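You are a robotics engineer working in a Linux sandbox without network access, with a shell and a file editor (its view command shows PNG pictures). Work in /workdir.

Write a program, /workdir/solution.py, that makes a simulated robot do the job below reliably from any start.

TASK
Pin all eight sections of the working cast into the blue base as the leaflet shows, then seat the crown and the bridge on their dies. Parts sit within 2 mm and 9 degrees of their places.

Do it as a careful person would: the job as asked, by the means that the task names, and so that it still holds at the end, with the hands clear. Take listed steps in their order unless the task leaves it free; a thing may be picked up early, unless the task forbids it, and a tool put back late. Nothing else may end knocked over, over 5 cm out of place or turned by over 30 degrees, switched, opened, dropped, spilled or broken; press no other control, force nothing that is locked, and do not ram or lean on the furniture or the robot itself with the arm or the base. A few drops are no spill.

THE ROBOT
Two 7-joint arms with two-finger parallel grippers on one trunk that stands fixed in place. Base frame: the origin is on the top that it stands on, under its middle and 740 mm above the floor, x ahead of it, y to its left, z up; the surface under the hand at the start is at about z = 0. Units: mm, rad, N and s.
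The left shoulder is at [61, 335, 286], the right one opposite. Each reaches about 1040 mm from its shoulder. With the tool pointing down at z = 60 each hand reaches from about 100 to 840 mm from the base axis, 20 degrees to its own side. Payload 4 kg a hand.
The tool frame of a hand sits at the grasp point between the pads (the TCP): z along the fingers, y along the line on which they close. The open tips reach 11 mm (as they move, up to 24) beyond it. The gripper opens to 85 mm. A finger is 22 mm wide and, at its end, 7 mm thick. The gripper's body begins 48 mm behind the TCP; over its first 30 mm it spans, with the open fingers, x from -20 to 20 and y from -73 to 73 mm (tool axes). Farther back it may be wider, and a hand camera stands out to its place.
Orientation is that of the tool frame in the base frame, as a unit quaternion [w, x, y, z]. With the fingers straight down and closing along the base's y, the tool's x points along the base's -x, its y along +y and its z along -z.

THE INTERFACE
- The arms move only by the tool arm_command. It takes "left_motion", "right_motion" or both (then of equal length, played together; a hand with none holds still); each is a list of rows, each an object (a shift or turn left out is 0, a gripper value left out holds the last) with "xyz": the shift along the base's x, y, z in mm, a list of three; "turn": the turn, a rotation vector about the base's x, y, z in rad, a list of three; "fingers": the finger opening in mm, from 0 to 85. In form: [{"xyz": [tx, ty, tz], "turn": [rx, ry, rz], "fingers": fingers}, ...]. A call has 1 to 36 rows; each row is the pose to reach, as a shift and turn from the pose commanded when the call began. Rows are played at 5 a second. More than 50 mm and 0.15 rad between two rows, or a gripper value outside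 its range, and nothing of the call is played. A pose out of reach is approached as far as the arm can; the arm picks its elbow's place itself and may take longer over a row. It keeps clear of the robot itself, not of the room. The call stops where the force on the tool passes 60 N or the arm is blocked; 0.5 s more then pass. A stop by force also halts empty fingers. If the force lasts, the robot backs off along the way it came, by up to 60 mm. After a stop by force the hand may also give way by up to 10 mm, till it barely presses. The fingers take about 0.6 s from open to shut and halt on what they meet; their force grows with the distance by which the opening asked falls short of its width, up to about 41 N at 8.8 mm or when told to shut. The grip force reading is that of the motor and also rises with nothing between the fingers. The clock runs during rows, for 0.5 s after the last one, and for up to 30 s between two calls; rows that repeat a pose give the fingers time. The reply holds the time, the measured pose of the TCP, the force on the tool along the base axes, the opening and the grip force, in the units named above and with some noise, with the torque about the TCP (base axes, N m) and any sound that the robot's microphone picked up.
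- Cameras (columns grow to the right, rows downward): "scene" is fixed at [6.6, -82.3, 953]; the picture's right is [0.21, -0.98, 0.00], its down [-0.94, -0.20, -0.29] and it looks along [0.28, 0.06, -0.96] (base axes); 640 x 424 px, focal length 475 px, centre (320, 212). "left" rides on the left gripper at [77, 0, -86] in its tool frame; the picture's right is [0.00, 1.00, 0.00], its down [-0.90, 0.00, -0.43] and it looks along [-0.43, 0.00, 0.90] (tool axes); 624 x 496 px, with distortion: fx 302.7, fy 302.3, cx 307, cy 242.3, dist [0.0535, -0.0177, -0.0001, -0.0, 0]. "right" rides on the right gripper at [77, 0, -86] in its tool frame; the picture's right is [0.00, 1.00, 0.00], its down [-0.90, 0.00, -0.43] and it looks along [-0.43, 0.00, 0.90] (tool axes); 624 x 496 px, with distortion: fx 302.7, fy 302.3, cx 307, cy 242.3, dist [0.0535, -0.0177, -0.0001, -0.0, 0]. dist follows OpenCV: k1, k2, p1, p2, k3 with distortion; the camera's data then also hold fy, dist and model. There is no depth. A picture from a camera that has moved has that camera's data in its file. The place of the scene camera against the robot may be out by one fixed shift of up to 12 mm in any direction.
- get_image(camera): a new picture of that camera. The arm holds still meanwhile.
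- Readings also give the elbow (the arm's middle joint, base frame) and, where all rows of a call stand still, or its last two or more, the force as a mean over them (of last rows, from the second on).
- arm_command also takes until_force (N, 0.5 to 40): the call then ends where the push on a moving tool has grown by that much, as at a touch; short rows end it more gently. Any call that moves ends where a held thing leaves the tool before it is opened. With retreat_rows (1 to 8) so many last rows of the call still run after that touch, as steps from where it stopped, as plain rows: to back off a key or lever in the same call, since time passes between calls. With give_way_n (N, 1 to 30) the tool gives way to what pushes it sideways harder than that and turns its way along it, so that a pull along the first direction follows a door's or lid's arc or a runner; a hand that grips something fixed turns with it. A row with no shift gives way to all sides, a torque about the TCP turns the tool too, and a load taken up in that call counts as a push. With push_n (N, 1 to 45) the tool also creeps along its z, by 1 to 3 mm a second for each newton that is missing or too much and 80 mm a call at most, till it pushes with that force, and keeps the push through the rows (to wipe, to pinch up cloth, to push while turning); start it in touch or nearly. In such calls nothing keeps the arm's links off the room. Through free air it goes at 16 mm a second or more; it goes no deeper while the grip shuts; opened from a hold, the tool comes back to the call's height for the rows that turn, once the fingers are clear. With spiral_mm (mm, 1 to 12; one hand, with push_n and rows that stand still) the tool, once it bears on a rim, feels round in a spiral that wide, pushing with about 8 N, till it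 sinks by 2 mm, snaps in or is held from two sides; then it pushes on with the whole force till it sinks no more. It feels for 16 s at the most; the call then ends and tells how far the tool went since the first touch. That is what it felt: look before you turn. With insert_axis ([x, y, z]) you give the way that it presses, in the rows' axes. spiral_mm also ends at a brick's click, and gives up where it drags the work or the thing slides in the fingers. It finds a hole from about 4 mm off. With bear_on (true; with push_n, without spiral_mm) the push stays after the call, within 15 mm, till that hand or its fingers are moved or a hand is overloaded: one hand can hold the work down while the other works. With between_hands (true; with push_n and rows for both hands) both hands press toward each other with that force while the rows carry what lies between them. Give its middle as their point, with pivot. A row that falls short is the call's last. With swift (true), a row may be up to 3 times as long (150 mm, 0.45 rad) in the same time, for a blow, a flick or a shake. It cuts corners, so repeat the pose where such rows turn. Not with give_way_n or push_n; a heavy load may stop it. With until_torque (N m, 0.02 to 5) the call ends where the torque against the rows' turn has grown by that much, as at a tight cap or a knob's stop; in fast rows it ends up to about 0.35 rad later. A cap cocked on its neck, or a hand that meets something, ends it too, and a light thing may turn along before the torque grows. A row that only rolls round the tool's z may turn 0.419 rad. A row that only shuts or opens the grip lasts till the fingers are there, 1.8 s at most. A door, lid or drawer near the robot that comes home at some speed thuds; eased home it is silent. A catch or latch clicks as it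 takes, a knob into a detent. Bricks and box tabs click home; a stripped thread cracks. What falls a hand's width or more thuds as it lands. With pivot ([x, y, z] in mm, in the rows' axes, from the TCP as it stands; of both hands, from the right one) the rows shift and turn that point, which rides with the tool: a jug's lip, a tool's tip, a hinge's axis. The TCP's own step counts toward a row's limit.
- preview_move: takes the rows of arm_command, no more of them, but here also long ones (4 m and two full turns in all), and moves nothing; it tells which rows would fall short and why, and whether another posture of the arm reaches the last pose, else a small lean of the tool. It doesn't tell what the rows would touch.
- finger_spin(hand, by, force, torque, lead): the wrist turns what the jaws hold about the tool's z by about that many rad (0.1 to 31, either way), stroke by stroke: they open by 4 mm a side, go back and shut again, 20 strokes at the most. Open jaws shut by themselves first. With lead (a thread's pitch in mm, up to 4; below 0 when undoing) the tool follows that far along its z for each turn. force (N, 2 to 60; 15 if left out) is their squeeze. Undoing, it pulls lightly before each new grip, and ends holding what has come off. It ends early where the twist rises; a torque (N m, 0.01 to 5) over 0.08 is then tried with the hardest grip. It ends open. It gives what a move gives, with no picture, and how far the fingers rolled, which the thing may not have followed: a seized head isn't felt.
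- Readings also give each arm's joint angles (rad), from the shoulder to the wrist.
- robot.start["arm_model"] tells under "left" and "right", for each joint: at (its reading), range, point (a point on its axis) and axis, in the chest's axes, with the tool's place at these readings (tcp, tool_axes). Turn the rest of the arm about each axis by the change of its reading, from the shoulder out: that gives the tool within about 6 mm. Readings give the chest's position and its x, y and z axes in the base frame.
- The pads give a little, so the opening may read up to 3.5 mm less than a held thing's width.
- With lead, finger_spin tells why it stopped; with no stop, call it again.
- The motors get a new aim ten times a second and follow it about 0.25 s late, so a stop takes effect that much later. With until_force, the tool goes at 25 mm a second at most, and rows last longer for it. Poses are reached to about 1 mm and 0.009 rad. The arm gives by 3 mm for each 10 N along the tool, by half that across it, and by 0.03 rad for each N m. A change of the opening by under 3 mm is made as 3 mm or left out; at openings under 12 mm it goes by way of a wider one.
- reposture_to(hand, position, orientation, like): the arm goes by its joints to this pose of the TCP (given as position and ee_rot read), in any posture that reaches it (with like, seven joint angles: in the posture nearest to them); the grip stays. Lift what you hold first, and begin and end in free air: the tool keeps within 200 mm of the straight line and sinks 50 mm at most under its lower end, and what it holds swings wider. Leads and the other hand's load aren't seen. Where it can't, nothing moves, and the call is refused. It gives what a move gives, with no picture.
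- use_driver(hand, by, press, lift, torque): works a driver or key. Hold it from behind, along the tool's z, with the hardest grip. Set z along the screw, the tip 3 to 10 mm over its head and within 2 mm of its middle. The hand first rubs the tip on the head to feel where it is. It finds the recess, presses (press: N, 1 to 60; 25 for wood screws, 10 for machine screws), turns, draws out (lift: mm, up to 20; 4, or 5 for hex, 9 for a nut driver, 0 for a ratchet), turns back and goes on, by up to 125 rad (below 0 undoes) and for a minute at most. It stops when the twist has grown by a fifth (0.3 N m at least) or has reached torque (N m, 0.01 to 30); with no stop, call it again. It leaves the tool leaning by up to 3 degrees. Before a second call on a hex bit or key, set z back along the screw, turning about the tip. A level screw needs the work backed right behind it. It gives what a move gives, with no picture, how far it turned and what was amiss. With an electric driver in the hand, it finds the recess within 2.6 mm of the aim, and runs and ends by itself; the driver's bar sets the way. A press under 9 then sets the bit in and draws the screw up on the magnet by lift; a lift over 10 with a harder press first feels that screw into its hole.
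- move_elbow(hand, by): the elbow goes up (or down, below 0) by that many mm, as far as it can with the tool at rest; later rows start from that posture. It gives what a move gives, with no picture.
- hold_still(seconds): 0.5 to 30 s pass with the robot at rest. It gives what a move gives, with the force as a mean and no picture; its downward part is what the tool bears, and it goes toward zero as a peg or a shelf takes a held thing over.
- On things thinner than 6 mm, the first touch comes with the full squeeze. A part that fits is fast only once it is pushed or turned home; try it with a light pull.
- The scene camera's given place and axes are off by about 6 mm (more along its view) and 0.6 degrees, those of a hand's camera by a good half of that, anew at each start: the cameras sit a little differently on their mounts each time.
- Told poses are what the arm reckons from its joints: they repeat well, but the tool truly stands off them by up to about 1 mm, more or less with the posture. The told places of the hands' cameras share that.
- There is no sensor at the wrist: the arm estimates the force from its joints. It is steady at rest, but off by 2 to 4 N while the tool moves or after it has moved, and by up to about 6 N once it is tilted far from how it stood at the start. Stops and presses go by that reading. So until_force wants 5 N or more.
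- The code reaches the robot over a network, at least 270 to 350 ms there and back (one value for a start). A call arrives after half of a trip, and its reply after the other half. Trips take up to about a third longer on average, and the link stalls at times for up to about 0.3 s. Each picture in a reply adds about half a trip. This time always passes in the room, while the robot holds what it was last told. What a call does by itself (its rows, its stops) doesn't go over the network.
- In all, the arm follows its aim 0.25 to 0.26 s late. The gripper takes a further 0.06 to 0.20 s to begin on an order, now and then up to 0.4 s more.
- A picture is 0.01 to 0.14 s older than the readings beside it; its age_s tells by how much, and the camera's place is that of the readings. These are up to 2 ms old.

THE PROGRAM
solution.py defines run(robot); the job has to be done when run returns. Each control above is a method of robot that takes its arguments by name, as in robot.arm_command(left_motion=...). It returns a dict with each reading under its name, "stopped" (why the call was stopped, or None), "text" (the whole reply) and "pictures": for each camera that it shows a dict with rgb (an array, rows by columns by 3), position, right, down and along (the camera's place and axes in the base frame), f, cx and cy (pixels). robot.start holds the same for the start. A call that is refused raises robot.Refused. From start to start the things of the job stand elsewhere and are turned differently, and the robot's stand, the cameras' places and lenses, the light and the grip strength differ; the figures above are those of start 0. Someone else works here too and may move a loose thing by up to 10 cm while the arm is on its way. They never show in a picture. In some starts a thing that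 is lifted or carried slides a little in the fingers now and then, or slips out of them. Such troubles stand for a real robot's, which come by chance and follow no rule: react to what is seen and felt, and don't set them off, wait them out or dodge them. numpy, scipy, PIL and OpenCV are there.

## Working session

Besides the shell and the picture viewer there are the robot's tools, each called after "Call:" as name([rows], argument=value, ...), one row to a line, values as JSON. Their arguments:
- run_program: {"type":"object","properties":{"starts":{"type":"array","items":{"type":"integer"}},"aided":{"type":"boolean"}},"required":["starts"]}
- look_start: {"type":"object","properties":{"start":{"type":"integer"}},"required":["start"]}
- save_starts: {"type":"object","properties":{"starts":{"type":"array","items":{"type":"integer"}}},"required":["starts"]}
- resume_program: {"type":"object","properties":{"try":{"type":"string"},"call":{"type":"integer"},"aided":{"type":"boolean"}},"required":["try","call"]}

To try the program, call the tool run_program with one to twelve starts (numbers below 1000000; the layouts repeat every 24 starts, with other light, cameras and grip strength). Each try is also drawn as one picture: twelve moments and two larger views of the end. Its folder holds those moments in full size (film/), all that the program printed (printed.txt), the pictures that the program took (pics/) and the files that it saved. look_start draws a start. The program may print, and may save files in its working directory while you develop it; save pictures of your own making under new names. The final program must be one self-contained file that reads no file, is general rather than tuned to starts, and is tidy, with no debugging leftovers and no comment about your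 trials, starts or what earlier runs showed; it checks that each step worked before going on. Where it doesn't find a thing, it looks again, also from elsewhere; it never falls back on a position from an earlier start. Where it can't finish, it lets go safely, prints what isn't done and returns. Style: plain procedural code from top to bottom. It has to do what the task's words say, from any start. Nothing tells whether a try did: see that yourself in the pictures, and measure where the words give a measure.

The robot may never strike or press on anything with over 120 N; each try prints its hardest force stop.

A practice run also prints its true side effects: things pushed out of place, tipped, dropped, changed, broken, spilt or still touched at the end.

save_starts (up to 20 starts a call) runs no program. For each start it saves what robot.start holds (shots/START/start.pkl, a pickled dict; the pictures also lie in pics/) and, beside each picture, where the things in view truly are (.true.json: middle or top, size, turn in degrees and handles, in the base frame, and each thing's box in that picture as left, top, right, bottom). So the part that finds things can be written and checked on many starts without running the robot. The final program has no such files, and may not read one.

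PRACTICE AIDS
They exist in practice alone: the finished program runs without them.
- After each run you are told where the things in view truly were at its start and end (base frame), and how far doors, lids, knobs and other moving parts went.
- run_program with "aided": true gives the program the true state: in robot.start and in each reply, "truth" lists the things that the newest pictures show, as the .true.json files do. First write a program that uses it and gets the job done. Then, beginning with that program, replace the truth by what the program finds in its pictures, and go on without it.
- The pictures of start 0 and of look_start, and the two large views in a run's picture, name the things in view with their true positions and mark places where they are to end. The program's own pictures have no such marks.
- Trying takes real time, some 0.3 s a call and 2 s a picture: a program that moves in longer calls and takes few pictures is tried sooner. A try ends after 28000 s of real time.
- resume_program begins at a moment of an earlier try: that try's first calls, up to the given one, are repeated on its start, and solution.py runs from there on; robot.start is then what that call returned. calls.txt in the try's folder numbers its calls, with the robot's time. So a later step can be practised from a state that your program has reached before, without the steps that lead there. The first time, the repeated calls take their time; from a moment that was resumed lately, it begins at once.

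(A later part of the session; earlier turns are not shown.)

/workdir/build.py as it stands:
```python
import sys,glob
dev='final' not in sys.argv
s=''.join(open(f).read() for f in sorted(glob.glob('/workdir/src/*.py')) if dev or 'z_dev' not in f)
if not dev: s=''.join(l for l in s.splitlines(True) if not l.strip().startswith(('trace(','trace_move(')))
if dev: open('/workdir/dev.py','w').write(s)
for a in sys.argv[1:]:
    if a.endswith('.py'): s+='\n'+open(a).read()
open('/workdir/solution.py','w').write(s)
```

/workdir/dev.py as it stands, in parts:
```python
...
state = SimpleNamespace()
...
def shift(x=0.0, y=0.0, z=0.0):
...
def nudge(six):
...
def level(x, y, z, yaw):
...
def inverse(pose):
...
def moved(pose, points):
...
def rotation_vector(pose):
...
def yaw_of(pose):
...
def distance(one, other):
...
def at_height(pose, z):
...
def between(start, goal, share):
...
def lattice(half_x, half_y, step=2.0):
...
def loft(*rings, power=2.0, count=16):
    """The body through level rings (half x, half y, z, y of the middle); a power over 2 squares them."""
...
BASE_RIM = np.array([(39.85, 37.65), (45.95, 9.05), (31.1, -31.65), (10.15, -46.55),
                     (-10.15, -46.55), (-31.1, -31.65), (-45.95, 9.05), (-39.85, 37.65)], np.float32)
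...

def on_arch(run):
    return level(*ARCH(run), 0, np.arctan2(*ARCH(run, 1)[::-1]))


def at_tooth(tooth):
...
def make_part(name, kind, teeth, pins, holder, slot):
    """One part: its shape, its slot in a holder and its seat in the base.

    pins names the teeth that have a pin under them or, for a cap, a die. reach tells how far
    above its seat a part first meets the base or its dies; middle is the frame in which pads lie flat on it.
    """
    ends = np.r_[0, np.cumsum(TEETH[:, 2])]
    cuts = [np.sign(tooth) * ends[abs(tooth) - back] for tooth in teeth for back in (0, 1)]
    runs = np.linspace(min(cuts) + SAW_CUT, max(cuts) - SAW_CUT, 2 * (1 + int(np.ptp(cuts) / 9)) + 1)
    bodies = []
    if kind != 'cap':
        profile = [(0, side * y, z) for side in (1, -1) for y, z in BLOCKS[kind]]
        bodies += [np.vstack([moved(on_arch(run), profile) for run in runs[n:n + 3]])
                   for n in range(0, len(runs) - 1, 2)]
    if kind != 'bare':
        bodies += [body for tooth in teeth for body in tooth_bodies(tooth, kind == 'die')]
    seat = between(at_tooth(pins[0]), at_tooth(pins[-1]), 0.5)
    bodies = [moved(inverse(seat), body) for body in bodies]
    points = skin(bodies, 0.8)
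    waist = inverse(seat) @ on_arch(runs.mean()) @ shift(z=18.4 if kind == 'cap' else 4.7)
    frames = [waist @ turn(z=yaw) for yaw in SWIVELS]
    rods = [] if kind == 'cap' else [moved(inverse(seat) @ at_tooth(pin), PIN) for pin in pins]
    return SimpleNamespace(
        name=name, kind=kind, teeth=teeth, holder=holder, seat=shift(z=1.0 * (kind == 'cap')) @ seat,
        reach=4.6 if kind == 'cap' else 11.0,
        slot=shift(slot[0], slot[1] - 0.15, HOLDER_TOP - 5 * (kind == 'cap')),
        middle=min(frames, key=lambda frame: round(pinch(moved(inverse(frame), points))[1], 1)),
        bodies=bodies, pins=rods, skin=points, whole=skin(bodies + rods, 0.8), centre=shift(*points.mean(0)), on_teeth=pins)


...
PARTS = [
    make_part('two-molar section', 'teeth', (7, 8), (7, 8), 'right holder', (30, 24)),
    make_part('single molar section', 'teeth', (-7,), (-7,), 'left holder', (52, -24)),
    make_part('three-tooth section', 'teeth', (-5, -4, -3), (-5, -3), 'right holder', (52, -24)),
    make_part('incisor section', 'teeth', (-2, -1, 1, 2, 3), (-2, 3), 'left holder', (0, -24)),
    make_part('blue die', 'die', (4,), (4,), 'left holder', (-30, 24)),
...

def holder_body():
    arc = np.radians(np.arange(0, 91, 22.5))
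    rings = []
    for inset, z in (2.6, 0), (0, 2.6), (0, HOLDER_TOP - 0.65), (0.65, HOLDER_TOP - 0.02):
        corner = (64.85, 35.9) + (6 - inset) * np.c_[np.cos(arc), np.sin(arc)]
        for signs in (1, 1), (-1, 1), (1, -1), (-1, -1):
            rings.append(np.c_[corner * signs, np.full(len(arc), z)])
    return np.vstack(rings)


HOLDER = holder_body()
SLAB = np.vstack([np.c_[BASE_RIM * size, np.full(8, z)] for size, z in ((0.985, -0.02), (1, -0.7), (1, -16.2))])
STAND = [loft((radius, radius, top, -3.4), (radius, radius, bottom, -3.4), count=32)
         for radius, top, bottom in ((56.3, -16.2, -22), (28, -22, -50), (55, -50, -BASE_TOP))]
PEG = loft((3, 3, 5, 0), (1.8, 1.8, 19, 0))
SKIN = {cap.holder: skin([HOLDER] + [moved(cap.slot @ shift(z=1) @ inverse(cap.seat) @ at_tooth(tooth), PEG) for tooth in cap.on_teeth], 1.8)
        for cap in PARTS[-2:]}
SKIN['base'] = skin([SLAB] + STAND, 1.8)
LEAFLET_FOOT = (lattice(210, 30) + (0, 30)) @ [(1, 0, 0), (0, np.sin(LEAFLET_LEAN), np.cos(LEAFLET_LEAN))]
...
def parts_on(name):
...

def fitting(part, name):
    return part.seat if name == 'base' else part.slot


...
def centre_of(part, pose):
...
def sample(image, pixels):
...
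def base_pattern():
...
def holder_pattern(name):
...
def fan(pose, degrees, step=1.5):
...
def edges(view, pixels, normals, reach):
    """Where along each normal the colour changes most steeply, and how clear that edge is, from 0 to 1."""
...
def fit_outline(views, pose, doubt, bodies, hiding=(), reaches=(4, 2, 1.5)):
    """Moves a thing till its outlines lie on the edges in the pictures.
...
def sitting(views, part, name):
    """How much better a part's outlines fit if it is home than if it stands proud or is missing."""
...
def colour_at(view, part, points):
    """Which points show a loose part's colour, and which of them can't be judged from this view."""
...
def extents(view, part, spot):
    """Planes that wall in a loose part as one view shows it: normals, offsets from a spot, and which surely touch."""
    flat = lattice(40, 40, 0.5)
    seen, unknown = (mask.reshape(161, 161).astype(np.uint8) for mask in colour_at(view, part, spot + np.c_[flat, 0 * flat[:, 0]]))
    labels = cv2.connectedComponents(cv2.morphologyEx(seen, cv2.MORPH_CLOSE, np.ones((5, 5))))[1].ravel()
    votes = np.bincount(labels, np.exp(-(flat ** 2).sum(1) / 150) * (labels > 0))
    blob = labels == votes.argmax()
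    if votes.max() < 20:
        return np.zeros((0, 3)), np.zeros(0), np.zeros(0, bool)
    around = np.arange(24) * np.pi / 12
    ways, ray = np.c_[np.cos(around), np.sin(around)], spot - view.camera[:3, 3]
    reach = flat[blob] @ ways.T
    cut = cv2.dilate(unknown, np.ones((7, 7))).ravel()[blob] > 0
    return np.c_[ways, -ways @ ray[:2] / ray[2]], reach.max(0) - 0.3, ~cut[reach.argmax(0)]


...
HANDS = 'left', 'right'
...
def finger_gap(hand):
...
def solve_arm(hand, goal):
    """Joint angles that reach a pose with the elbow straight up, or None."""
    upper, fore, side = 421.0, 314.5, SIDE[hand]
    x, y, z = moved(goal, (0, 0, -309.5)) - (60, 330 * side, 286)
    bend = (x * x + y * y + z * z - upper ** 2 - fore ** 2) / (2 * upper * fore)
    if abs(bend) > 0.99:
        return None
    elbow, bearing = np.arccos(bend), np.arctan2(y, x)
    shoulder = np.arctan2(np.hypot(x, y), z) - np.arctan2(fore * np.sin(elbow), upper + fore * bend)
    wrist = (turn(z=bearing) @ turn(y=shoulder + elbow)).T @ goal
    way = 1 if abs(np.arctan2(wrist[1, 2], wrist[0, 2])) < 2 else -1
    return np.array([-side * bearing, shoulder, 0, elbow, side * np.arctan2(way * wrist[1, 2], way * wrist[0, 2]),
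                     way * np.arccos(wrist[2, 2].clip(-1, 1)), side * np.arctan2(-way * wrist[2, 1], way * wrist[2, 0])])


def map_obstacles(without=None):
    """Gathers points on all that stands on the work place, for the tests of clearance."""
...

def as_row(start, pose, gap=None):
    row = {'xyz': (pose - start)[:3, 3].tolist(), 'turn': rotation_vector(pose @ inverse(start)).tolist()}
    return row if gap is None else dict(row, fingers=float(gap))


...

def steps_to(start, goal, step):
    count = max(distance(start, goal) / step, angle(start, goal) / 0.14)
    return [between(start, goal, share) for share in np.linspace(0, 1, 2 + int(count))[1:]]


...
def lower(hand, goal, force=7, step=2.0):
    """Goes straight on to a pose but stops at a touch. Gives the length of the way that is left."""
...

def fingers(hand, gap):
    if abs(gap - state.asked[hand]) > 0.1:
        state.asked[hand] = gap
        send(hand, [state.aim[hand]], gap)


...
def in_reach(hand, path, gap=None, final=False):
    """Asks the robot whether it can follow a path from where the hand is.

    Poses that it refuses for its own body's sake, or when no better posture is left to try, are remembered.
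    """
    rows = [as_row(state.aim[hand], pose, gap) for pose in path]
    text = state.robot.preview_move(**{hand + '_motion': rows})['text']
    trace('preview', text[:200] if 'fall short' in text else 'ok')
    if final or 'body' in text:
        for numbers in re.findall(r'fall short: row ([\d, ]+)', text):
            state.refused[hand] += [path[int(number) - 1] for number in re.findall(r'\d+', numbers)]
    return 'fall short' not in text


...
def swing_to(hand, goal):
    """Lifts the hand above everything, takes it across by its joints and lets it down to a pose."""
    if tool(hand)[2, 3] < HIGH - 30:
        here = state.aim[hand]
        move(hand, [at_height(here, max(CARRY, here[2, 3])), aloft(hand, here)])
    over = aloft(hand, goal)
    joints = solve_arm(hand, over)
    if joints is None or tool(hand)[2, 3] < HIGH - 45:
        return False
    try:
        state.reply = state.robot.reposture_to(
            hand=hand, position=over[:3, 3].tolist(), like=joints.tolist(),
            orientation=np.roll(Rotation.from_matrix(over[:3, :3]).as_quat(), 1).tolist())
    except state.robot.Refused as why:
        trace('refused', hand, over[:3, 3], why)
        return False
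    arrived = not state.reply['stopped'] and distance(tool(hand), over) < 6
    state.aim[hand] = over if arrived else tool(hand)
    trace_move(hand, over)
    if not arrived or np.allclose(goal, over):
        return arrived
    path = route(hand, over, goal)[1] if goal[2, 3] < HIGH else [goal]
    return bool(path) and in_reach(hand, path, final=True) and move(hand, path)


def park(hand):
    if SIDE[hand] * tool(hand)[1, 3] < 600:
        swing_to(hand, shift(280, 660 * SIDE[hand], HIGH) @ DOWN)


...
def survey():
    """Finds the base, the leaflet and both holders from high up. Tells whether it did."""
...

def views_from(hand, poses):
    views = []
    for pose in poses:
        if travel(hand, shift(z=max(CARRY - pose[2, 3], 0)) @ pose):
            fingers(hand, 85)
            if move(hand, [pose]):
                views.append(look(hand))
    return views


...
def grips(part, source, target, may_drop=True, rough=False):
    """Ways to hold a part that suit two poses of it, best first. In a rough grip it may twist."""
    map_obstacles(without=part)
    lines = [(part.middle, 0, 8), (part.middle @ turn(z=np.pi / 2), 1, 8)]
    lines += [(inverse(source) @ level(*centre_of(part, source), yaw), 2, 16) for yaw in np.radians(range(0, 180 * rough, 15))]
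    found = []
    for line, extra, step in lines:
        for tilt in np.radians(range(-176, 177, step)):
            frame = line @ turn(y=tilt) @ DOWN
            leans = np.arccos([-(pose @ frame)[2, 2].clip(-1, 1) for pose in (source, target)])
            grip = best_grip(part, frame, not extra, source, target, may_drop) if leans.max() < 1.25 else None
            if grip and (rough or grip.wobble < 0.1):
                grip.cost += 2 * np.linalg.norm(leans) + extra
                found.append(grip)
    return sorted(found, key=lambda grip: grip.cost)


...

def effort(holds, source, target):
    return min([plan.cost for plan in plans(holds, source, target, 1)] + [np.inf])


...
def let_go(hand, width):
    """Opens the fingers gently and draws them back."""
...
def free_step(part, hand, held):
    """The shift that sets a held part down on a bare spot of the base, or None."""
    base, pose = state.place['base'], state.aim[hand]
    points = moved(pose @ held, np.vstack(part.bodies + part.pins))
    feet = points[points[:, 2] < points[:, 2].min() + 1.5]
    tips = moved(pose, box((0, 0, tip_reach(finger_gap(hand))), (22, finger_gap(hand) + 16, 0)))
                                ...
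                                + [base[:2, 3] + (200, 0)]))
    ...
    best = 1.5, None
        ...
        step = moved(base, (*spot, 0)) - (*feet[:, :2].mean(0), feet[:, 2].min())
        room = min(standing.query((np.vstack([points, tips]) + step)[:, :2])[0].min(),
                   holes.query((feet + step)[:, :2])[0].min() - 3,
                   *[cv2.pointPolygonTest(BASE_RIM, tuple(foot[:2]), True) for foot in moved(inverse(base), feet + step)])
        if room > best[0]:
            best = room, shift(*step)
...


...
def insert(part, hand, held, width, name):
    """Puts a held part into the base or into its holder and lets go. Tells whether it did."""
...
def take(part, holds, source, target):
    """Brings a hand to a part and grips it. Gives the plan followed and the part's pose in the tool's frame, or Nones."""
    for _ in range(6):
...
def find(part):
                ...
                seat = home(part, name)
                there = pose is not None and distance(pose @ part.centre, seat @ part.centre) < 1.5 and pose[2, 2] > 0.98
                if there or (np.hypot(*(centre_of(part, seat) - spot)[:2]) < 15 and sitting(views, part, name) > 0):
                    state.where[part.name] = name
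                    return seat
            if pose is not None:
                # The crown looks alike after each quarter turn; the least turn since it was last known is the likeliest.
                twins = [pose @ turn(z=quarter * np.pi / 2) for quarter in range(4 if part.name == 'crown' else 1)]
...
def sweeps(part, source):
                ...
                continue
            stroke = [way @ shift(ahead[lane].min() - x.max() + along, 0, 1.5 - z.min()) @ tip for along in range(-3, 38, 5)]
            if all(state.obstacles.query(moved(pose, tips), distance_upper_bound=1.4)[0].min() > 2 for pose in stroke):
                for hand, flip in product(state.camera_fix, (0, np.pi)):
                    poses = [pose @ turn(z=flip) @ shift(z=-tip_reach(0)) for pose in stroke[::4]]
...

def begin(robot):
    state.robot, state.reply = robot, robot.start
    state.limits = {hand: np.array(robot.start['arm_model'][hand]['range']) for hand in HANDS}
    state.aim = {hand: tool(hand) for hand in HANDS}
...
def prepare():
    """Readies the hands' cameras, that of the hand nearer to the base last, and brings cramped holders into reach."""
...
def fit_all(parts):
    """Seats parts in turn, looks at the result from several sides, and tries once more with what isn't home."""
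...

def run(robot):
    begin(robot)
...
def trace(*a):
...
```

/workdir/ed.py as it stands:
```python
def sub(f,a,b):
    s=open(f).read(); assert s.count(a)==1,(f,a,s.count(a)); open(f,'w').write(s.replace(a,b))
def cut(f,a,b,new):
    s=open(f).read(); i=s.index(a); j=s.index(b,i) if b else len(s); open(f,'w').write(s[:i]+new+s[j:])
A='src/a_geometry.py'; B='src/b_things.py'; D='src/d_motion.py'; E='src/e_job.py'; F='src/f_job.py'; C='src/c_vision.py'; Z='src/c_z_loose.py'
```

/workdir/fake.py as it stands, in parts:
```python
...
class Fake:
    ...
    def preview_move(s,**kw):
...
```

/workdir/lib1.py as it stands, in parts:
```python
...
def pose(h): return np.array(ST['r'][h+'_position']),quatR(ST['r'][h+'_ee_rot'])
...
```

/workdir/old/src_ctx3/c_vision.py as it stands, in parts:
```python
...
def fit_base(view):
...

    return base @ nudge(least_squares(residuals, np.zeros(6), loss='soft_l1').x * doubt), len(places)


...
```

```bash
cd /workdir && cat src/a_geometry.py src/c_vision.py
```

```text
"""Pins the eight sections of a working cast into its base, then seats crown and bridge.

Lengths are in mm and angles in rad. A pose is a 4 x 4 matrix; without a word
on its frame it is given in the robot's base frame.
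"""
import re
from itertools import product
from types import SimpleNamespace

import cv2
import numpy as np
from scipy.interpolate import CubicSpline
from scipy.optimize import least_squares
from scipy.spatial import ConvexHull, KDTree
from scipy.spatial.transform import Rotation

state = SimpleNamespace()


# ---------------------------------------------------------------- poses

def shift(x=0.0, y=0.0, z=0.0):
    pose = np.eye(4)
    pose[:3, 3] = x, y, z
    return pose


def turn(x=0.0, y=0.0, z=0.0):
    """The pose that turns by the rotation vector (x, y, z)."""
    pose = np.eye(4)
    pose[:3, :3] = cv2.Rodrigues(np.array([x, y, z], float))[0]
    return pose


def nudge(six):
    return shift(*six[:3]) @ turn(*six[3:])


def level(x, y, z, yaw):
    return shift(x, y, z) @ turn(z=yaw)


def inverse(pose):
    return np.linalg.inv(pose)


def moved(pose, points):
    return np.asarray(points, float) @ pose[:3, :3].T + pose[:3, 3]


def rotation_vector(pose):
    return Rotation.from_matrix(pose[:3, :3]).as_rotvec()


def yaw_of(pose):
    return np.arctan2(pose[1, 0], pose[0, 0])


def wrapped(angle):
    return (angle + np.pi) % (2 * np.pi) - np.pi


def distance(one, other):
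    return np.linalg.norm(one[:3, 3] - other[:3, 3])


def angle(one, other):
    return 2 * np.arcsin(min(np.linalg.norm((one - other)[:3, :3]) / np.sqrt(8), 1))


def at_height(pose, z):
    return shift(z=z - pose[2, 3]) @ pose


def between(start, goal, share):
    pose = turn(*share * rotation_vector(goal @ inverse(start))) @ start
    pose[:3, 3] = start[:3, 3] + share * (goal - start)[:3, 3]
    return pose


# ---------------------------------------------------------------- shapes
# A body is a convex solid, given by its corners.

def lattice(half_x, half_y, step=2.0):
    return np.mgrid[-half_x:half_x + 0.1:step, -half_y:half_y + 0.1:step].reshape(2, -1).T


def box(middle, size):
    corners = np.array([(x, y, z) for x in (-1, 1) for y in (-1, 1) for z in (-1, 1)])
    return middle + corners * np.array(size) / 2


def loft(*rings, power=2.0, count=16):
    """The body through level rings (half x, half y, z, y of the middle); a power over 2 squares them."""
    around = np.arange(count) * 2 * np.pi / count
    unit = np.c_[np.cos(around), np.sin(around)]
    unit /= np.linalg.norm(unit, power, axis=1, keepdims=True)
    return np.vstack([np.c_[unit * (a, b) + (0, y), np.full(count, z)] for a, b, z, y in rings])


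def skin(bodies, step):
    """Points all over the faces of bodies, about a step apart."""
    points = []
    for body in bodies:
        for corners in body[ConvexHull(body).simplices]:
            count = 1 + int(np.linalg.norm(corners - np.roll(corners, 1, 0), axis=1).max() / step)
            near, far = np.triu_indices(count + 1)
            points.append(np.c_[near, far - near, count - far] @ corners / count)
    points = np.vstack(points)
    return points[np.unique(np.round(points / step), axis=0, return_index=True)[1]]


# ---------------------------------------------------------------- pictures

def look(hand):
    """Takes a picture with the hand's camera."""
    return make_view(hand, state.robot.get_image(camera=hand)['pictures'][hand])


def camera_pose(picture):
    pose = shift(*picture['position'])
    pose[:3, :3] = Rotation.from_matrix(np.transpose([picture[k] for k in ('right', 'down', 'along')])).as_matrix()
    return pose


def make_view(hand, picture):
    """A picture with its camera's pose, which is tied to the tool's so that both share one frame."""
    pose = camera_pose(picture) @ inverse(state.mount[hand])
    pose[:3, 3] = tool(hand)[:3, 3]
    view = SimpleNamespace(
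        hand=hand, rgb=picture['rgb'].astype(np.float32), tool=pose, mount=pose @ state.mount[hand],
        camera=pose @ state.mount[hand] @ nudge(state.camera_fix.get(hand, np.zeros(6))), dist=picture['dist'],
        focal=np.array([picture['f'], picture['fy']]), centre=np.array([picture['cx'], picture['cy']]))
    view.shade = shades(view.rgb)
    view.free = np.ones(view.rgb.shape[:2], np.float32)
    for body in finger_shapes(finger_gap(hand)):
        hull = cv2.convexHull(project(view, moved(view.tool, body)).astype(np.int32))
        cv2.fillConvexPoly(view.free, hull, 0)
    view.free = cv2.erode(view.free, np.ones((7, 7) if hand in state.camera_fix else (21, 21)))
    return view


def finger_shapes(gap):
    """Convex bodies, in the tool's frame, that cover the gripper as its camera sees it."""
    bodies = [box((0, 0, -62), (42, 150, 26))]
    for side in 1, -1:
        tip = box((0, side * (gap / 2 + 3.7), tip_reach(gap) - 19), (22, 7.4, 38))
        link = box((0, side * (gap / 2 + 10), tip_reach(gap) - 24), (15, 10, 34))
        knuckle = box((0, side * (gap / 4 + 32), -45), (38, 52, 40))
        bodies += [tip, np.vstack([link, knuckle])]
    return bodies


def tip_reach(gap):
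    """How far the fingertips stand beyond the tool's centre point."""
    return np.sqrt(57.2 ** 2 - (gap / 2 - 5.5) ** 2) - 33.2


def project(view, points, camera=None):
    """The pixels at which points show."""
    seen = moved(inverse(view.camera if camera is None else camera), points)
    flat = seen[..., :2] / np.maximum(seen[..., 2:], 1)
    square = np.minimum((flat ** 2).sum(-1, keepdims=True), 3)
    return flat * (1 + view.dist[0] * square + view.dist[1] * square ** 2) * view.focal + view.centre


def sample(image, pixels):
    pixels = np.asarray(pixels, np.float32)
    flat = pixels.reshape(len(pixels), -1, 2)
    values = cv2.remap(image, flat[..., 0], flat[..., 1], cv2.INTER_LINEAR)
    return values.reshape(pixels.shape[:-1] + image.shape[2:])


def shades(rgb):
    """Maps from 0 to 1 of the shades that matter, judged against the light grey table."""
    logs = np.log(cv2.GaussianBlur(rgb, (0, 0), 0.7) + 12)
    light = logs.mean(2)
    bright = light > np.percentile(light, 70)
    warm = logs[..., 0] - logs[..., 2]
    warm -= np.median(warm[bright])
    light -= np.median(light[bright])
    spot = cv2.morphologyEx(light, cv2.MORPH_BLACKHAT, np.ones((9, 9)))
    tint = cv2.morphologyEx(cv2.GaussianBlur(np.maximum(warm, 0), (0, 0), 1), cv2.MORPH_TOPHAT, np.ones((41, 41)))
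    return {'blue': np.clip((-warm - 0.08) / 0.2, 0, 1) * (light > -0.9),
            'yellow': np.clip((warm - 0.2) / 0.4, 0, 1) * (logs[..., 0] - logs[..., 1] < 0.75),
            'ivory': np.clip(tint / 0.1, 0, 1) * (warm < 0.35),
            'dark': np.clip((-light - 0.35) / 0.4, 0, 1),
            'spot': np.clip(spot / 0.4, 0, 1)}


# ---------------------------------------------------------------- finding things roughly
# A pattern is a list of layers. A layer names a shade and a height, and holds points
# of the thing's own frame with weights: above zero where the shade should show.

def layer(shade, z, points, inside, weight=1.0):
    return shade, z, points, weight * (inside / max(inside.sum(), 1) - ~inside / (~inside).sum())


def under(points, name, margin, but=None):
    """Which points of the base's or a holder's plan lie within a margin of the parts on it."""
    covered = np.zeros(len(points), bool)
    for part in parts_on(name):
        if part.name != but:
            covered |= KDTree(moved(fitting(part, name), part.skin)[:, :2]).query(points)[0] < margin
    return covered


def open_marks():
    """The base's dots and those of its holes that are still open."""
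    filled = [hole for part in parts_on('base') for hole in part.on_teeth]
    return np.vstack([DOTS] + [place for hole, place in HOLES.items() if hole not in filled])


def base_pattern():
    points = lattice(56, 56)
    points = points[np.hypot(*points.T) < 57]
    depth = np.array([cv2.pointPolygonTest(BASE_RIM, tuple(p), True) for p in points])
    covered, yellow = under(points, 'base', 5), under(points, 'base', 1)
    top = points[(depth > 3) & ~covered]
    spots = (np.abs(top[:, None] - open_marks()[:, :2]) <= 2).all(2).any(1)
    pattern = [layer('blue', BASE_TOP - 5, points[~covered], depth[~covered] > 0),
               layer('spot', BASE_TOP, top, spots, 0.7 * (1 - covered[depth > 0].mean()) ** 2)]
    return pattern + [layer('yellow', BASE_TOP + 10, points, yellow, 3 * yellow.mean())] * bool(yellow.any())


def holder_pattern(name):
    points = lattice(85, 55)
    top = (np.abs(points) < (71, 42)).all(1)
    covered, yellow = under(points, name, 1), under(points, name, 1, but='bridge')
    pattern = [layer('dark', HOLDER_TOP - 8, points[~covered], top[~covered])]
    return pattern + [layer('yellow', HOLDER_TOP + 10, points[top], yellow[top])] * bool(yellow.any())


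def leaflet_pattern():
    """Rows across the leaflet's sloping face, with the spans of its coloured pictures."""
    rows = [('blue', 240, [(-172, -90)]), ('blue', 205, [(-162, -100)]), ('blue', 115, [(-20, 24)]),
            ('blue', 98, [(-20, 18), (92, 170)]), ('blue', 68, [(110, 152)]),
            ('yellow', 72, [(-22, 24), (98, 110), (153, 166)]), ('yellow', 40, [(115, 146)]),
            ('dark', 25, [(-28, 28)])]
    x = np.arange(-200.0, 201, 3)
    return [layer(shade, up * np.cos(LEAFLET_LEAN), np.c_[x, np.full(len(x), up * np.sin(LEAFLET_LEAN))],
                  np.any([(x >= a) & (x <= b) for a, b in spans], 0)) for shade, up, spans in rows]


def match(views, pattern, middle, radius, cell, yaws, avoid=()):
    """Slides and turns a pattern over the table. Gives the best score (1 at most) and pose."""
    pad = int(max(np.hypot(*points.T).max() for _, _, points, _ in pattern) / cell) + 2
    steps = np.arange(-int(radius / cell) - pad, int(radius / cell) + pad + 1) * cell
    grid = np.stack(np.meshgrid(middle[0] + steps, middle[1] + steps, [0], indexing='ij'), -1)[:, :, 0]
    maps = []
    for shade, z, _, _ in pattern:
        total = count = 0
        for view in views:
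            pixels = project(view, grid + (0, 0, z))
            free = sample(view.free, pixels)
            total, count = total + free * (sample(view.shade[shade], pixels) - 0.5), count + free
        maps.append(cv2.GaussianBlur(total / np.maximum(count, 1), (0, 0), 0.8))
    places = grid[pad:-pad, pad:-pad, :2]
    barred = sum(9.0 * (np.linalg.norm(places - pose[:2, 3], axis=2) < 70) for pose in avoid)
    best = -np.inf, None
    for yaw in yaws:
        score = -barred
        for image, (_, _, points, weights) in zip(maps, pattern):
            kernel = np.zeros((2 * pad + 1, 2 * pad + 1), np.float32)
            cells = pad + np.round(points @ turn(z=yaw)[:2, :2].T / cell).astype(int)
            np.add.at(kernel, tuple(cells.T), weights)
            score = score + cv2.matchTemplate(image, kernel, cv2.TM_CCORR)
        at = np.unravel_index(score.argmax(), score.shape)
        if score[at] > best[0]:
            best = score[at], level(*places[at], 0, yaw)
    return 2 * best[0] / sum(np.abs(weights).sum() for *_, weights in pattern), best[1]


def fan(pose, degrees, step=1.5):
    return yaw_of(pose) + np.radians(np.arange(-degrees, degrees + 0.01, step))


def search(views, pattern, doubt=9, avoid=()):
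    """Looks for a pattern all over the table; its first guess of the turn may be doubt degrees out."""
    _, rough = match(views, pattern, (250, 0), 620, 5, np.radians(np.arange(0, 360, 6)), avoid)
    return match(views, pattern, rough[:2, 3], 15, 1.5, fan(rough, doubt))


# ---------------------------------------------------------------- measuring things

def hidden(points, eye, body):
    """Which points lie in a body or behind it."""
    planes = ConvexHull(body).equations
    near, far = planes[:, :3] @ eye + planes[:, 3] - 1e-3, points @ planes[:, :3].T + planes[:, 3] - 1e-3
    crossing = near / (near - far + 1e-12)
    enter = np.where(near > 0, np.where(far < 0, crossing, 2), 0).max(1)
    return enter <= np.where((near < 0) & (far > 0), crossing, 1).min(1)


def outline(view, pose, bodies, hiding=(), step=1.5):
    """Points on the visible outlines of a thing's bodies, and their normals in the picture."""
    placed = [moved(pose, body) for body in bodies]
    points, normals, owners = [], [], []
    for number, body in enumerate(placed):
        pixels = project(view, body)
        order = cv2.convexHull(pixels.astype(np.float32), returnPoints=False)[:, 0]
        sides = np.roll(pixels[order], -1, 0) - pixels[order]
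        lengths = np.linalg.norm(sides, axis=1) + 1e-9
        ends = np.cumsum(lengths)
        run = np.arange(step / 2, ends[-1], max(step, ends[-1] / 250))
        side = np.searchsorted(ends, run)
        rest = ((ends[side] - run) / lengths[side])[:, None]
        points.append(body[order[side]] * rest + body[np.roll(order, -1)[side]] * (1 - rest))
        normals.append((sides[:, ::-1] * (1, -1) / lengths[:, None])[side])
        owners += [number] * len(run)
    points, normals, owners = np.vstack(points), np.vstack(normals), np.array(owners)
    pixels = project(view, points)
    shown = sample(view.free, pixels) > 0.99
    for number, body in enumerate(placed + list(hiding)):
        corners = project(view, body)
        near = shown & (owners != number) & ((pixels > corners.min(0) - 1) & (pixels < corners.max(0) + 1)).all(1)
        if near.any():
            shown[near] = ~hidden(points[near], view.camera[:3, 3], body)
    return moved(inverse(pose), points[shown]), normals[shown]


def edges(view, pixels, normals, reach):
    """Where along each normal the colour changes most steeply, and how clear that edge is, from 0 to 1."""
    steps = np.arange(-reach - 1.5, reach + 1.51, 0.25)
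    profile = sample(view.rgb, pixels[:, None] + normals[:, None] * steps[:, None])
    change, steps = np.linalg.norm(profile[:, :-6] - profile[:, 6:], axis=2), steps[3:-3]
    peak = (change * np.exp(-0.35 * (steps / reach) ** 2)).argmax(1)
    height = change[np.arange(len(peak)), peak]
    weight = np.maximum(change - 0.6 * height[:, None], 0) * (np.abs(steps - steps[peak, None]) <= 1.5)
    clear = np.clip(height / (7 + 0.08 * profile.mean((1, 2))) - 1, 0, 1)
    return (weight * steps).sum(1) / (weight.sum(1) + 1e-9), clear


def fit_outline(views, pose, doubt, bodies, hiding=(), reaches=(4, 2, 1.5)):
    """Moves a thing till its outlines lie on the edges in the pictures.

    doubt tells how far its pose may be out along and about its own axes. Gives the
    new pose and the share of the outlines that then lies on an edge.
    """
    change, doubt = np.zeros(6), np.array(doubt, float)
    for reach in reaches:
        now, traced = pose @ nudge(change * doubt), []
        for view in views:
            points, normals = outline(view, now, bodies, hiding)
            if len(points) >= 8:
                pixels = project(view, moved(now, points))
                offsets, clear = edges(view, pixels, normals, reach)
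                traced.append((view, points, normals, pixels + normals * offsets[:, None], clear))
        if not traced:
            return pose, 0.0
        weights = np.concatenate([clear for *_, clear in traced])

        def misses(change):
            trial = pose @ nudge(change * doubt)
            return np.concatenate([((project(view, moved(trial, points)) - found) * normals).sum(1)
                                   for view, points, normals, found, _ in traced])

        def residuals(change):
            miss = misses(change)
            return np.r_[weights * miss / np.hypot(1, miss / (0.3 * reach)), change]

        change = least_squares(residuals, change, max_nfev=12).x
    return pose @ nudge(change * doubt), np.mean((np.abs(misses(change)) < 0.7) * weights)


def base_marks(view, base):
    """The dots and open holes that show whole: their places on the base and their pixels."""
    patch = np.stack(np.meshgrid(*[np.arange(-6, 6.1, 0.25)] * 2, [0]), -1)[:, :, 0]
    red, green, blue = view.rgb.transpose(2, 0, 1) + 4
    # The dots are told by their hue, which shadows leave alone; the holes by their darkness.
    tones = [green / red, blue / green, (green / blue) ** 1.5] + [green + blue - 7] * len(HOLES)
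    places, pixels = [], []
    for mark, tone in zip(open_marks(), tones):
        grid = project(view, moved(base, patch + mark))
        values = sample(tone, grid)
        ink = np.clip((0.7 - values / (np.percentile(values, 60) + 1e-3)) / 0.35, 0, 1)
        labels = cv2.connectedComponents((ink > 0).astype(np.uint8))[1]
        blob = (labels == labels[24, 24]) & (ink > 0)
        ring = (cv2.dilate(blob.astype(np.uint8), np.ones((7, 7))) > 0) & ~blob
        colours = sample(view.rgb, grid)[ring]
        if (8 < blob.sum() / 16 < 30 and sample(view.free, grid)[ring].min() > 0.99
                and np.mean(colours[:, 2] < 0.85 * colours[:, 0]) < 0.03):
            places.append(mark)
            pixels.append(np.average(grid[blob], 0, ink[blob]))
    return np.reshape(places, (-1, 3)), np.reshape(pixels, (-1, 2))


def base_seen(view, hiding=()):
    """The base's pose as one view shows it, by the parts on it, its dots and its holes.

    The base is clamped fast, but the arm's own error changes a little with its posture.
    """
    base = state.place['base']
    if parts_on('base'):
        base = fit_outline([view], base, (0.5, 0.5, 1e-3, 1e-5, 1e-5, 0.004), bodies_of('base')[1:],
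                           [moved(base, SLAB), *hiding], (2.5, 1.5))[0]
    places, pixels = base_marks(view, base)
    doubt = np.array([0.3, 0.3, 0, 0, 0, 0.002])

    def residuals(change):
        return np.r_[(project(view, moved(base @ nudge(change * doubt), places)) - pixels).ravel() / 0.3, change]

    seen = base @ nudge(least_squares(residuals, np.zeros(6), loss='soft_l1').x * doubt)
    trace('base', (inverse(state.place['base']) @ seen)[:2, 3], (inverse(base) @ seen)[:2, 3], round(np.degrees(yaw_of(state.place['base']) - yaw_of(seen)), 2), len(places))
    return seen


def locate(view, name, hiding=()):
    """Measures where the base or a holder stands; a holder may have been moved. Tells whether it showed."""
    if name == 'base':
        state.place[name] = base_seen(view, hiding)
        return True
    last, pattern = at_height(state.place[name], 0), holder_pattern(name)
    others = [state.place[other] for other in HOLDERS if other != name]
    _, rough = match([view], pattern, last[:2, 3], 130, 4, fan(last, 45, 5), others)
    _, rough = match([view], pattern, rough[:2, 3], 9, 1, fan(rough, 6))
    doubt = (2, 2, 1.5 * (1.001 - view.tool[2, 2] ** 2), 1e-5, 1e-5, 0.02)  # a slanting view mixes up height and place
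    fits = [fit_outline([view], pose, doubt, bodies_of(name), all_bodies(but=name) + list(hiding), (5, 2.5, 1.5))
            for pose in (last, rough)]
    pose, share = fits[1] if fits[1][1] > fits[0][1] + 0.05 else fits[0]
    trace('locate', name, (inverse(last) @ pose)[:3, 3], round(np.degrees(yaw_of(pose) - yaw_of(last)), 2), round(fits[0][1], 2), round(fits[1][1], 2))
    if share > 0.45:
        state.place[name] = pose
    return share > 0.45


def contrast(view, poses, bodies, hiding=()):
    """For poses that are turned alike: how well a thing's outlines there part different colours."""
    points, normals = outline(view, poses[len(poses) // 2], bodies, hiding)
    if len(points) < 8:
        return np.zeros(len(poses))
    pixels = project(view, np.array([moved(pose, points) for pose in poses]))
    step = np.log((sample(view.rgb, pixels - 1.3 * normals) + 12) / (sample(view.rgb, pixels + 1.3 * normals) + 12))
    light = step.mean(2)
    strength = np.linalg.norm(step - light[..., None], axis=2) / 0.25 + np.abs(light) / 1.5
    return (strength / (strength + 1)).mean(1)


def fit_held(view, part, held):
    """The pose of a part between the fingers, in the tool's frame, from where it was thought to be.

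    One picture hardly shows how deep the part sits, so that is left as it was. The less square
    the grip, the more the part may have turned.
    """
    pads = shift(z=tip_reach(finger_gap(view.hand)) - 5)
    bodies = [moved(inverse(pads) @ held, body) for body in part.bodies + part.pins]
    slides = np.arange(-8, 8.1, 0.4)
    best = -np.inf, None
    for lean in np.radians(np.arange(-24, 25, 3)):
        poses = [view.tool @ pads @ shift(x=slide) @ turn(y=lean) for slide in slides]
        scores = contrast(view, poses, bodies) - 0.05 * np.tanh(np.hypot(slides / 2.5, lean / 0.12)) - 0.4 * lean ** 2
        if scores.max() > best[0]:
            best = scores.max(), poses[scores.argmax()]
    askew = 0.06 * (1 - abs(held[1, 1] * held[2, 2]))
    doubt = (1, 0.2 + 5 * askew, 0.05, 0.002 + askew, 0.02, 0.01 + askew)
    pose, share = fit_outline([view], best[1], doubt, bodies, reaches=(2.5, 1.5))
    seen = inverse(view.tool) @ pose @ inverse(pads) @ held
    trace('held', (seen - held)[:3, 3], np.degrees(rotation_vector(seen @ inverse(held))), round(best[0], 2), round(share, 2))
    return seen


def sitting(views, part, name):
    """How much better a part's outlines fit if it is home than if it stands proud or is missing."""
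    if part.name == 'crown' and name != 'base':
        # It mirrors the black holder and loses its outline there, so its colour has to tell.
        top = moved(home(part, name), part.skin[part.skin[:, 2] > 21])
        return np.mean([colour_at(view, part, top)[0] for view in views]) - 0.6 if views else -1
    hiding = all_bodies()
    shares = [fit_outline(views, shift(z=z) @ home(part, name), (0.2, 0.2, 0.3, 0.005, 0.005, 0.02),
                          part.bodies, hiding, (2, 1.5))[1] for z in (0, 3, 5, 7, 9)]
    trace('sitting', part.name, len(views), np.array(shares))
    return shares[0] - max(0.33, *shares[1:])


def fit_camera(views):
    """Finds how the camera sits on its mount, and the base's pose, from views of the base.

    Gives both and the typical miss in pixels, or None if too few marks showed.
    """
    base, marked = state.place['base'], []
    for view in views:
        _, seen = match([view], base_pattern(), base[:2, 3], 18, 1, fan(base, 3, 1))
        places, pixels = base_marks(view, seen @ shift(z=BASE_TOP))
        if len(places) >= 3:
            marked.append((view, places, pixels))
    if len(marked) < 3:
        return None
    doubt = np.r_[[5] * 3, [0.01] * 3, 10, 10, 0.2, 1e-4, 1e-4, 0.05, ([0.2] * 3 + [0.001] * 3) * len(marked)]

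    def misses(change):
        fix, offset, *jitters = (change * doubt).reshape(-1, 6)
        return np.vstack([project(view, moved(base @ nudge(offset), places), view.mount @ nudge(fix + jitter))
                          - pixels for (view, places, pixels), jitter in zip(marked, jitters)]).ravel()

    change = least_squares(lambda c: np.r_[misses(c) / 0.15, c], np.zeros(len(doubt)), loss='soft_l1').x
    fix, offset = (change * doubt)[:12].reshape(2, 6)
    return fix, base @ nudge(offset), np.median(np.abs(misses(change)))
```

```bash
cd /workdir && python build.py final && awk 'length>120{print FILENAME": "FNR": "length}' solution.py; python -m pyflakes solution.py 2>&1 | head; python - <<'E'
import ast,re
s=open('/workdir/solution.py').read(); t=ast.parse(s)
names=[n.name for n in t.body if isinstance(n,ast.FunctionDef)]+[x.id for n in t.body if isinstance(n,ast.Assign) for tg in n.targets for x in ast.walk(tg) if isinstance(x,ast.Name)]
print('unused',[n for n in names if len(re.findall(r'\b'+n+r'\b',s))<2])
print('no doc',[n.name for n in t.body if isinstance(n,ast.FunctionDef) and not ast.get_docstring(n)])
print(len(s.splitlines()))
E
python build.py
```

```text
solution.py: 217: 124
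solution.py: 252: 141
solution.py: 729: 131
solution.py: 888: 121
solution.py: 1232: 127
solution.py: 1362: 122
solution.py: 1467: 122
solution.py: 1586: 121
solution.py: 1591: 121
solution.py: 1701: 125
python3.13: No module named pyflakes
unused []
no doc ['shift', 'nudge', 'level', 'inverse', 'moved', 'rotation_vector', 'yaw_of', 'wrapped', 'distance', 'angle', 'at_height', 'between', 'lattice', 'box', 'on_arch', 'at_tooth', 'holder_body', 'parts_on', 'fitting', 'centre_of', 'camera_pose', 'sample', 'layer', 'base_pattern', 'holder_pattern', 'fan', 'finger_gap', 'as_row', 'steps_to', 'fingers', 'park', 'views_from', 'effort', 'begin', 'run']
1794
```

```bash
cd /workdir && grep -l "Refused" runs/*/log.txt | head; python - <<'E'
from ed import *
sub(B,'''        bodies=bodies, pins=rods, skin=points, whole=skin(bodies + rods, 0.8), centre=shift(*points.mean(0)), on_teeth=pins)''',
'''        bodies=bodies, pins=rods, on_teeth=pins,
        skin=points, whole=skin(bodies + rods, 0.8), centre=shift(*points.mean(0)))''')
sub(B,'''def holder_body():
''','''def holder_body():
    """A holder's block, with rounded corners and bevelled edges."""
''')
sub(B,'''    return np.vstack(rings)


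HOLDER =''','''    return np.vstack(rings)


def peg_bodies(cap):
    """The pegs on which a cap waits, in its holder's frame."""
    peg = loft((3, 3, 6, 0), (1.8, 1.8, 20, 0))
    return [moved(cap.slot @ inverse(cap.seat) @ at_tooth(tooth), peg) for tooth in cap.on_teeth]


HOLDER =''')
sub(B,'''PEG = loft((3, 3, 5, 0), (1.8, 1.8, 19, 0))
SKIN = {cap.holder: skin([HOLDER] + [moved(cap.slot @ shift(z=1) @ inverse(cap.seat) @ at_tooth(tooth), PEG) for tooth in cap.on_teeth], 1.8)
        for cap in PARTS[-2:]}
''','''SKIN = {cap.holder: skin([HOLDER] + peg_bodies(cap), 1.8) for cap in PARTS if cap.kind == 'cap'}
''')
sub(B,'''def on_arch(run):
''','''def on_arch(run):
    """The frame that lies so far along the arch from its front, with x along it."""
''')
sub(B,'''def fitting(part, name):
''','''def fitting(part, name):
    """The pose of a part that sits in the base or in its holder, in that thing's frame."""
''')
sub(A,'''def nudge(six):
''','''def nudge(six):
    """The pose for a shift and a rotation vector."""
''')
sub(A,'''def between(start, goal, share):
''','''def between(start, goal, share):
    """The pose that lies a share of the way from one to another."""
''')
sub(A,'''def lattice(half_x, half_y, step=2.0):
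''','''def lattice(half_x, half_y, step=2.0):
    """Points in rows and columns that fill a rectangle round the origin."""
''')
sub(C,'''def sample(image, pixels):
''','''def sample(image, pixels):
    """An image's values at pixels, which needn't be whole; zero outside it."""
''')
sub(C,'''def base_pattern():
''','''def base_pattern():
    """The blue slab with its dots, its open holes and the parts on it."""
''')
sub(C,'''def holder_pattern(name):
''','''def holder_pattern(name):
    """The dark block with the parts on it."""
''')
sub(C,'''def fan(pose, degrees, step=1.5):
''','''def fan(pose, degrees, step=1.5):
    """Turns about the upright to either side of a pose's."""
''')
sub(C,'''    seen = base @ nudge(least_squares(residuals, np.zeros(6), loss='soft_l1').x * doubt)
    trace('base', (inverse(state.place['base']) @ seen)[:2, 3], (inverse(base) @ seen)[:2, 3], round(np.degrees(yaw_of(state.place['base']) - yaw_of(seen)), 2), len(places))
    return seen
''','''    return base @ nudge(least_squares(residuals, np.zeros(6), loss='soft_l1').x * doubt)
''')
sub(C,'''    seen = inverse(view.tool) @ pose @ inverse(pads) @ held
    trace('held', (seen - held)[:3, 3], np.degrees(rotation_vector(seen @ inverse(held))), round(best[0], 2), round(share, 2))
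    return seen
''','''    trace('held', (inverse(view.tool) @ pose @ inverse(pads) @ held - held)[:3, 3], np.degrees(rotation_vector(inverse(view.tool) @ pose @ inverse(pads))), round(best[0], 2))
    return inverse(view.tool) @ pose @ inverse(pads) @ held
''')
sub(C,'''    pose, share = fit_outline([view], best[1], doubt, bodies, reaches=(2.5, 1.5))''','''    pose, _ = fit_outline([view], best[1], doubt, bodies, reaches=(2.5, 1.5))''')
sub(Z,'''    seen, unknown = (mask.reshape(161, 161).astype(np.uint8) for mask in colour_at(view, part, spot + np.c_[flat, 0 * flat[:, 0]]))
''','''    masks = colour_at(view, part, spot + np.insert(flat, 2, 0, axis=1))
    seen, unknown = (mask.reshape(161, 161).astype(np.uint8) for mask in masks)
''')
sub(D,'''    return np.array([-side * bearing, shoulder, 0, elbow, side * np.arctan2(way * wrist[1, 2], way * wrist[0, 2]),
                     way * np.arccos(wrist[2, 2].clip(-1, 1)), side * np.arctan2(-way * wrist[2, 1], way * wrist[2, 0])])
''','''    return np.array([-side * bearing, shoulder, 0, elbow,
                     side * np.arctan2(way * wrist[1, 2], way * wrist[0, 2]),
                     way * np.arccos(wrist[2, 2].clip(-1, 1)),
                     side * np.arctan2(-way * wrist[2, 1], way * wrist[2, 0])])
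''')
sub(D,'''def as_row(start, pose, gap=None):
''','''def as_row(start, pose, gap=None):
    """The row that takes a hand to a pose in a call that begins at start."""
''')
sub(D,'''def steps_to(start, goal, step):
''','''def steps_to(start, goal, step):
    """Poses on the straight way to a goal, close enough together for rows."""
''')
sub(D,'''def fingers(hand, gap):
''','''def fingers(hand, gap):
    """Asks for an opening of the fingers."""
''')
sub(D,'''def park(hand):
''','''def park(hand):
    """Takes a hand up and out to its own side."""
''')
sub(D,'''    text = state.robot.preview_move(**{hand + '_motion': rows})['text']
''','''    try:
        text = state.robot.preview_move(**{hand + '_motion': rows})['text']
    except state.robot.Refused:
        trace('preview refused', len(rows))
        return False
''')
sub(D,'''    except state.robot.Refused as why:
        trace('refused', hand, over[:3, 3], why)
''','''    except state.robot.Refused:
        trace('refused', hand, over[:3, 3])
''')
sub(E,'''def views_from(hand, poses):
''','''def views_from(hand, poses):
    """Pictures taken with open fingers from those of some poses that the hand gets to."""
''')
sub(E,'''    lines += [(inverse(source) @ level(*centre_of(part, source), yaw), 2, 16) for yaw in np.radians(range(0, 180 * rough, 15))]
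''','''    if rough:
        lines += [(inverse(source) @ level(*centre_of(part, source), yaw), 2, 16)
                  for yaw in np.radians(range(0, 180, 15))]
''')
sub(E,'''def effort(holds, source, target):
''','''def effort(holds, source, target):
    """The cost of the easiest plan; infinity if there is none."""
''')
sub(F,'''        room = min(standing.query((np.vstack([points, tips]) + step)[:, :2])[0].min(),
                   holes.query((feet + step)[:, :2])[0].min() - 3,
                   *[cv2.pointPolygonTest(BASE_RIM, tuple(foot[:2]), True) for foot in moved(inverse(base), feet + step)])
''','''        on_base = moved(inverse(base), feet + step)[:, :2]
        room = min(standing.query((np.vstack([points, tips]) + step)[:, :2])[0].min(),
                   holes.query((feet + step)[:, :2])[0].min() - 3,
                   *[cv2.pointPolygonTest(BASE_RIM, tuple(foot), True) for foot in on_base])
''')
sub(F,'''    """Brings a hand to a part and grips it. Gives the plan followed and the part's pose in the tool's frame, or Nones."""''',
'''    """Brings a hand to a part and grips it. Gives the plan and the part's pose in the tool's frame, or Nones."""''')
sub(F,'''                there = pose is not None and distance(pose @ part.centre, seat @ part.centre) < 1.5 and pose[2, 2] > 0.98
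                if there or (np.hypot(*(centre_of(part, seat) - spot)[:2]) < 15 and sitting(views, part, name) > 0):
''','''                upright = pose is not None and pose[2, 2] > 0.98
                there = upright and distance(pose @ part.centre, seat @ part.centre) < 1.5
                if there or (np.hypot(*(centre_of(part, seat) - spot)[:2]) < 15 and sitting(views, part, name) > 0):
''')
sub(F,'''                # The crown looks alike after each quarter turn; the least turn since it was last known is the likeliest.''',
'''                # The crown looks alike after each quarter turn; the least turn since it was last known is likeliest.''')
sub(F,'''            stroke = [way @ shift(ahead[lane].min() - x.max() + along, 0, 1.5 - z.min()) @ tip for along in range(-3, 38, 5)]
''','''            stroke = [way @ shift(ahead[lane].min() - x.max() + along, 0, 1.5 - z.min()) @ tip
                      for along in range(-3, 38, 5)]
''')
sub(F,'''def begin(robot):
''','''def begin(robot):
    """Sets up what the program keeps track of."""
''')
cut(F,'def run(robot):',None,'') if False else None
s=open(F).read(); i=s.index('def run(robot):')
s=s[:i]+'''def clear_hands():
    """Sets down whatever is still held, on what lies under it, and takes both hands away."""
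    if state.loaded:
        lower(state.busy, at_height(state.aim[state.busy], 25))
        let_go(state.busy, finger_gap(state.busy))
    for hand in HANDS:
        park(hand)


def run(robot):
    begin(robot)
    if not survey():
        print('Not done: the base, the holders and the leaflet were not all found.')
        return
    try:
        prepare()
        fit_all([part for part in PARTS if part.kind != 'cap'])
        pinned = {tooth for part in parts_on('base') for tooth in part.teeth}
        fit_all([part for part in PARTS if part.kind == 'cap' and pinned.issuperset(part.teeth)])
    except robot.Refused as why:
        print('Stopped, as the robot refused a move:', why)
    clear_hands()
    missing = [part.name for part in PARTS if state.where[part.name] != 'base']
    print('Not seated: ' + ', '.join(missing) if missing else 'All sections, the crown and the bridge are seated.')
'''
open(F,'w').write(s)
b=open('build.py').read().replace("s=''.join(open(f).read() for f","s='\\n\\n\\n'.join(open(f).read().strip('\\n') for f").replace("not in f)\n","not in f)+'\\n'\n",1)
open('build.py','w').write(b)
E
cat build.py; cp dev.py /tmp/dev_old.py; python build.py final && awk 'length>120{print FNR": "length}' solution.py; python build.py; python - <<'E'
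import sys; sys.path.insert(0,'/tmp'); sys.path.insert(0,'/workdir')
import dev_old,dev,numpy as np
print([(k,dev.SKIN[k].shape,dev_old.SKIN[k].shape,np.abs(dev.SKIN[k].mean(0)-dev_old.SKIN[k].mean(0)).max()) for k in dev.SKIN], list(dev.SKIN)==list(dev_old.SKIN))
E
timeout 300 python fake.py 0:4 | cut -c1-200
```

```text
import sys,glob
dev='final' not in sys.argv
s='\n\n\n'.join(open(f).read().strip('\n') for f in sorted(glob.glob('/workdir/src/*.py')) if dev or 'z_dev' not in f)+'\n'
if not dev: s=''.join(l for l in s.splitlines(True) if not l.strip().startswith(('trace(','trace_move(')))
if dev: open('/workdir/dev.py','w').write(s)
for a in sys.argv[1:]:
    if a.endswith('.py'): s+='\n'+open(a).read()
open('/workdir/solution.py','w').write(s)
[('left holder', (9723, 3), (9723, 3), np.float64(0.0)), ('right holder', (9801, 3), (9801, 3), np.float64(0.0)), ('base', (18898, 3), (18898, 3), np.float64(0.0))] True
0 |two r0.8|sin r1.1|thr l2.2|inc r3.3|blu r1.8|too l2.5|gre r2.5|red r1.9|cro r2.3|bri l3.2 26s
1 Hr l0.8|two l0.8|sin r1.7|thr r1.6|inc r2.9|blu r3.3|too r1.9|gre r2.8|red r1.9|cro r2.8|bri r2.6 53s
2 Hr r1.8|two r2.3x|sin l2.1|thr l2.7|inc l2.7|blu l1.8|too l2.5|gre l1.9|red l2.1|cro l2.3|bri l2.6 51s
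3 Hr l2.5|two l1.5|sin l1.1|thr l2.9|inc l2.7|blu l1.8|too l2.6|gre l2.2|red l1.9|cro l2.3|bri l3.0 40s
```

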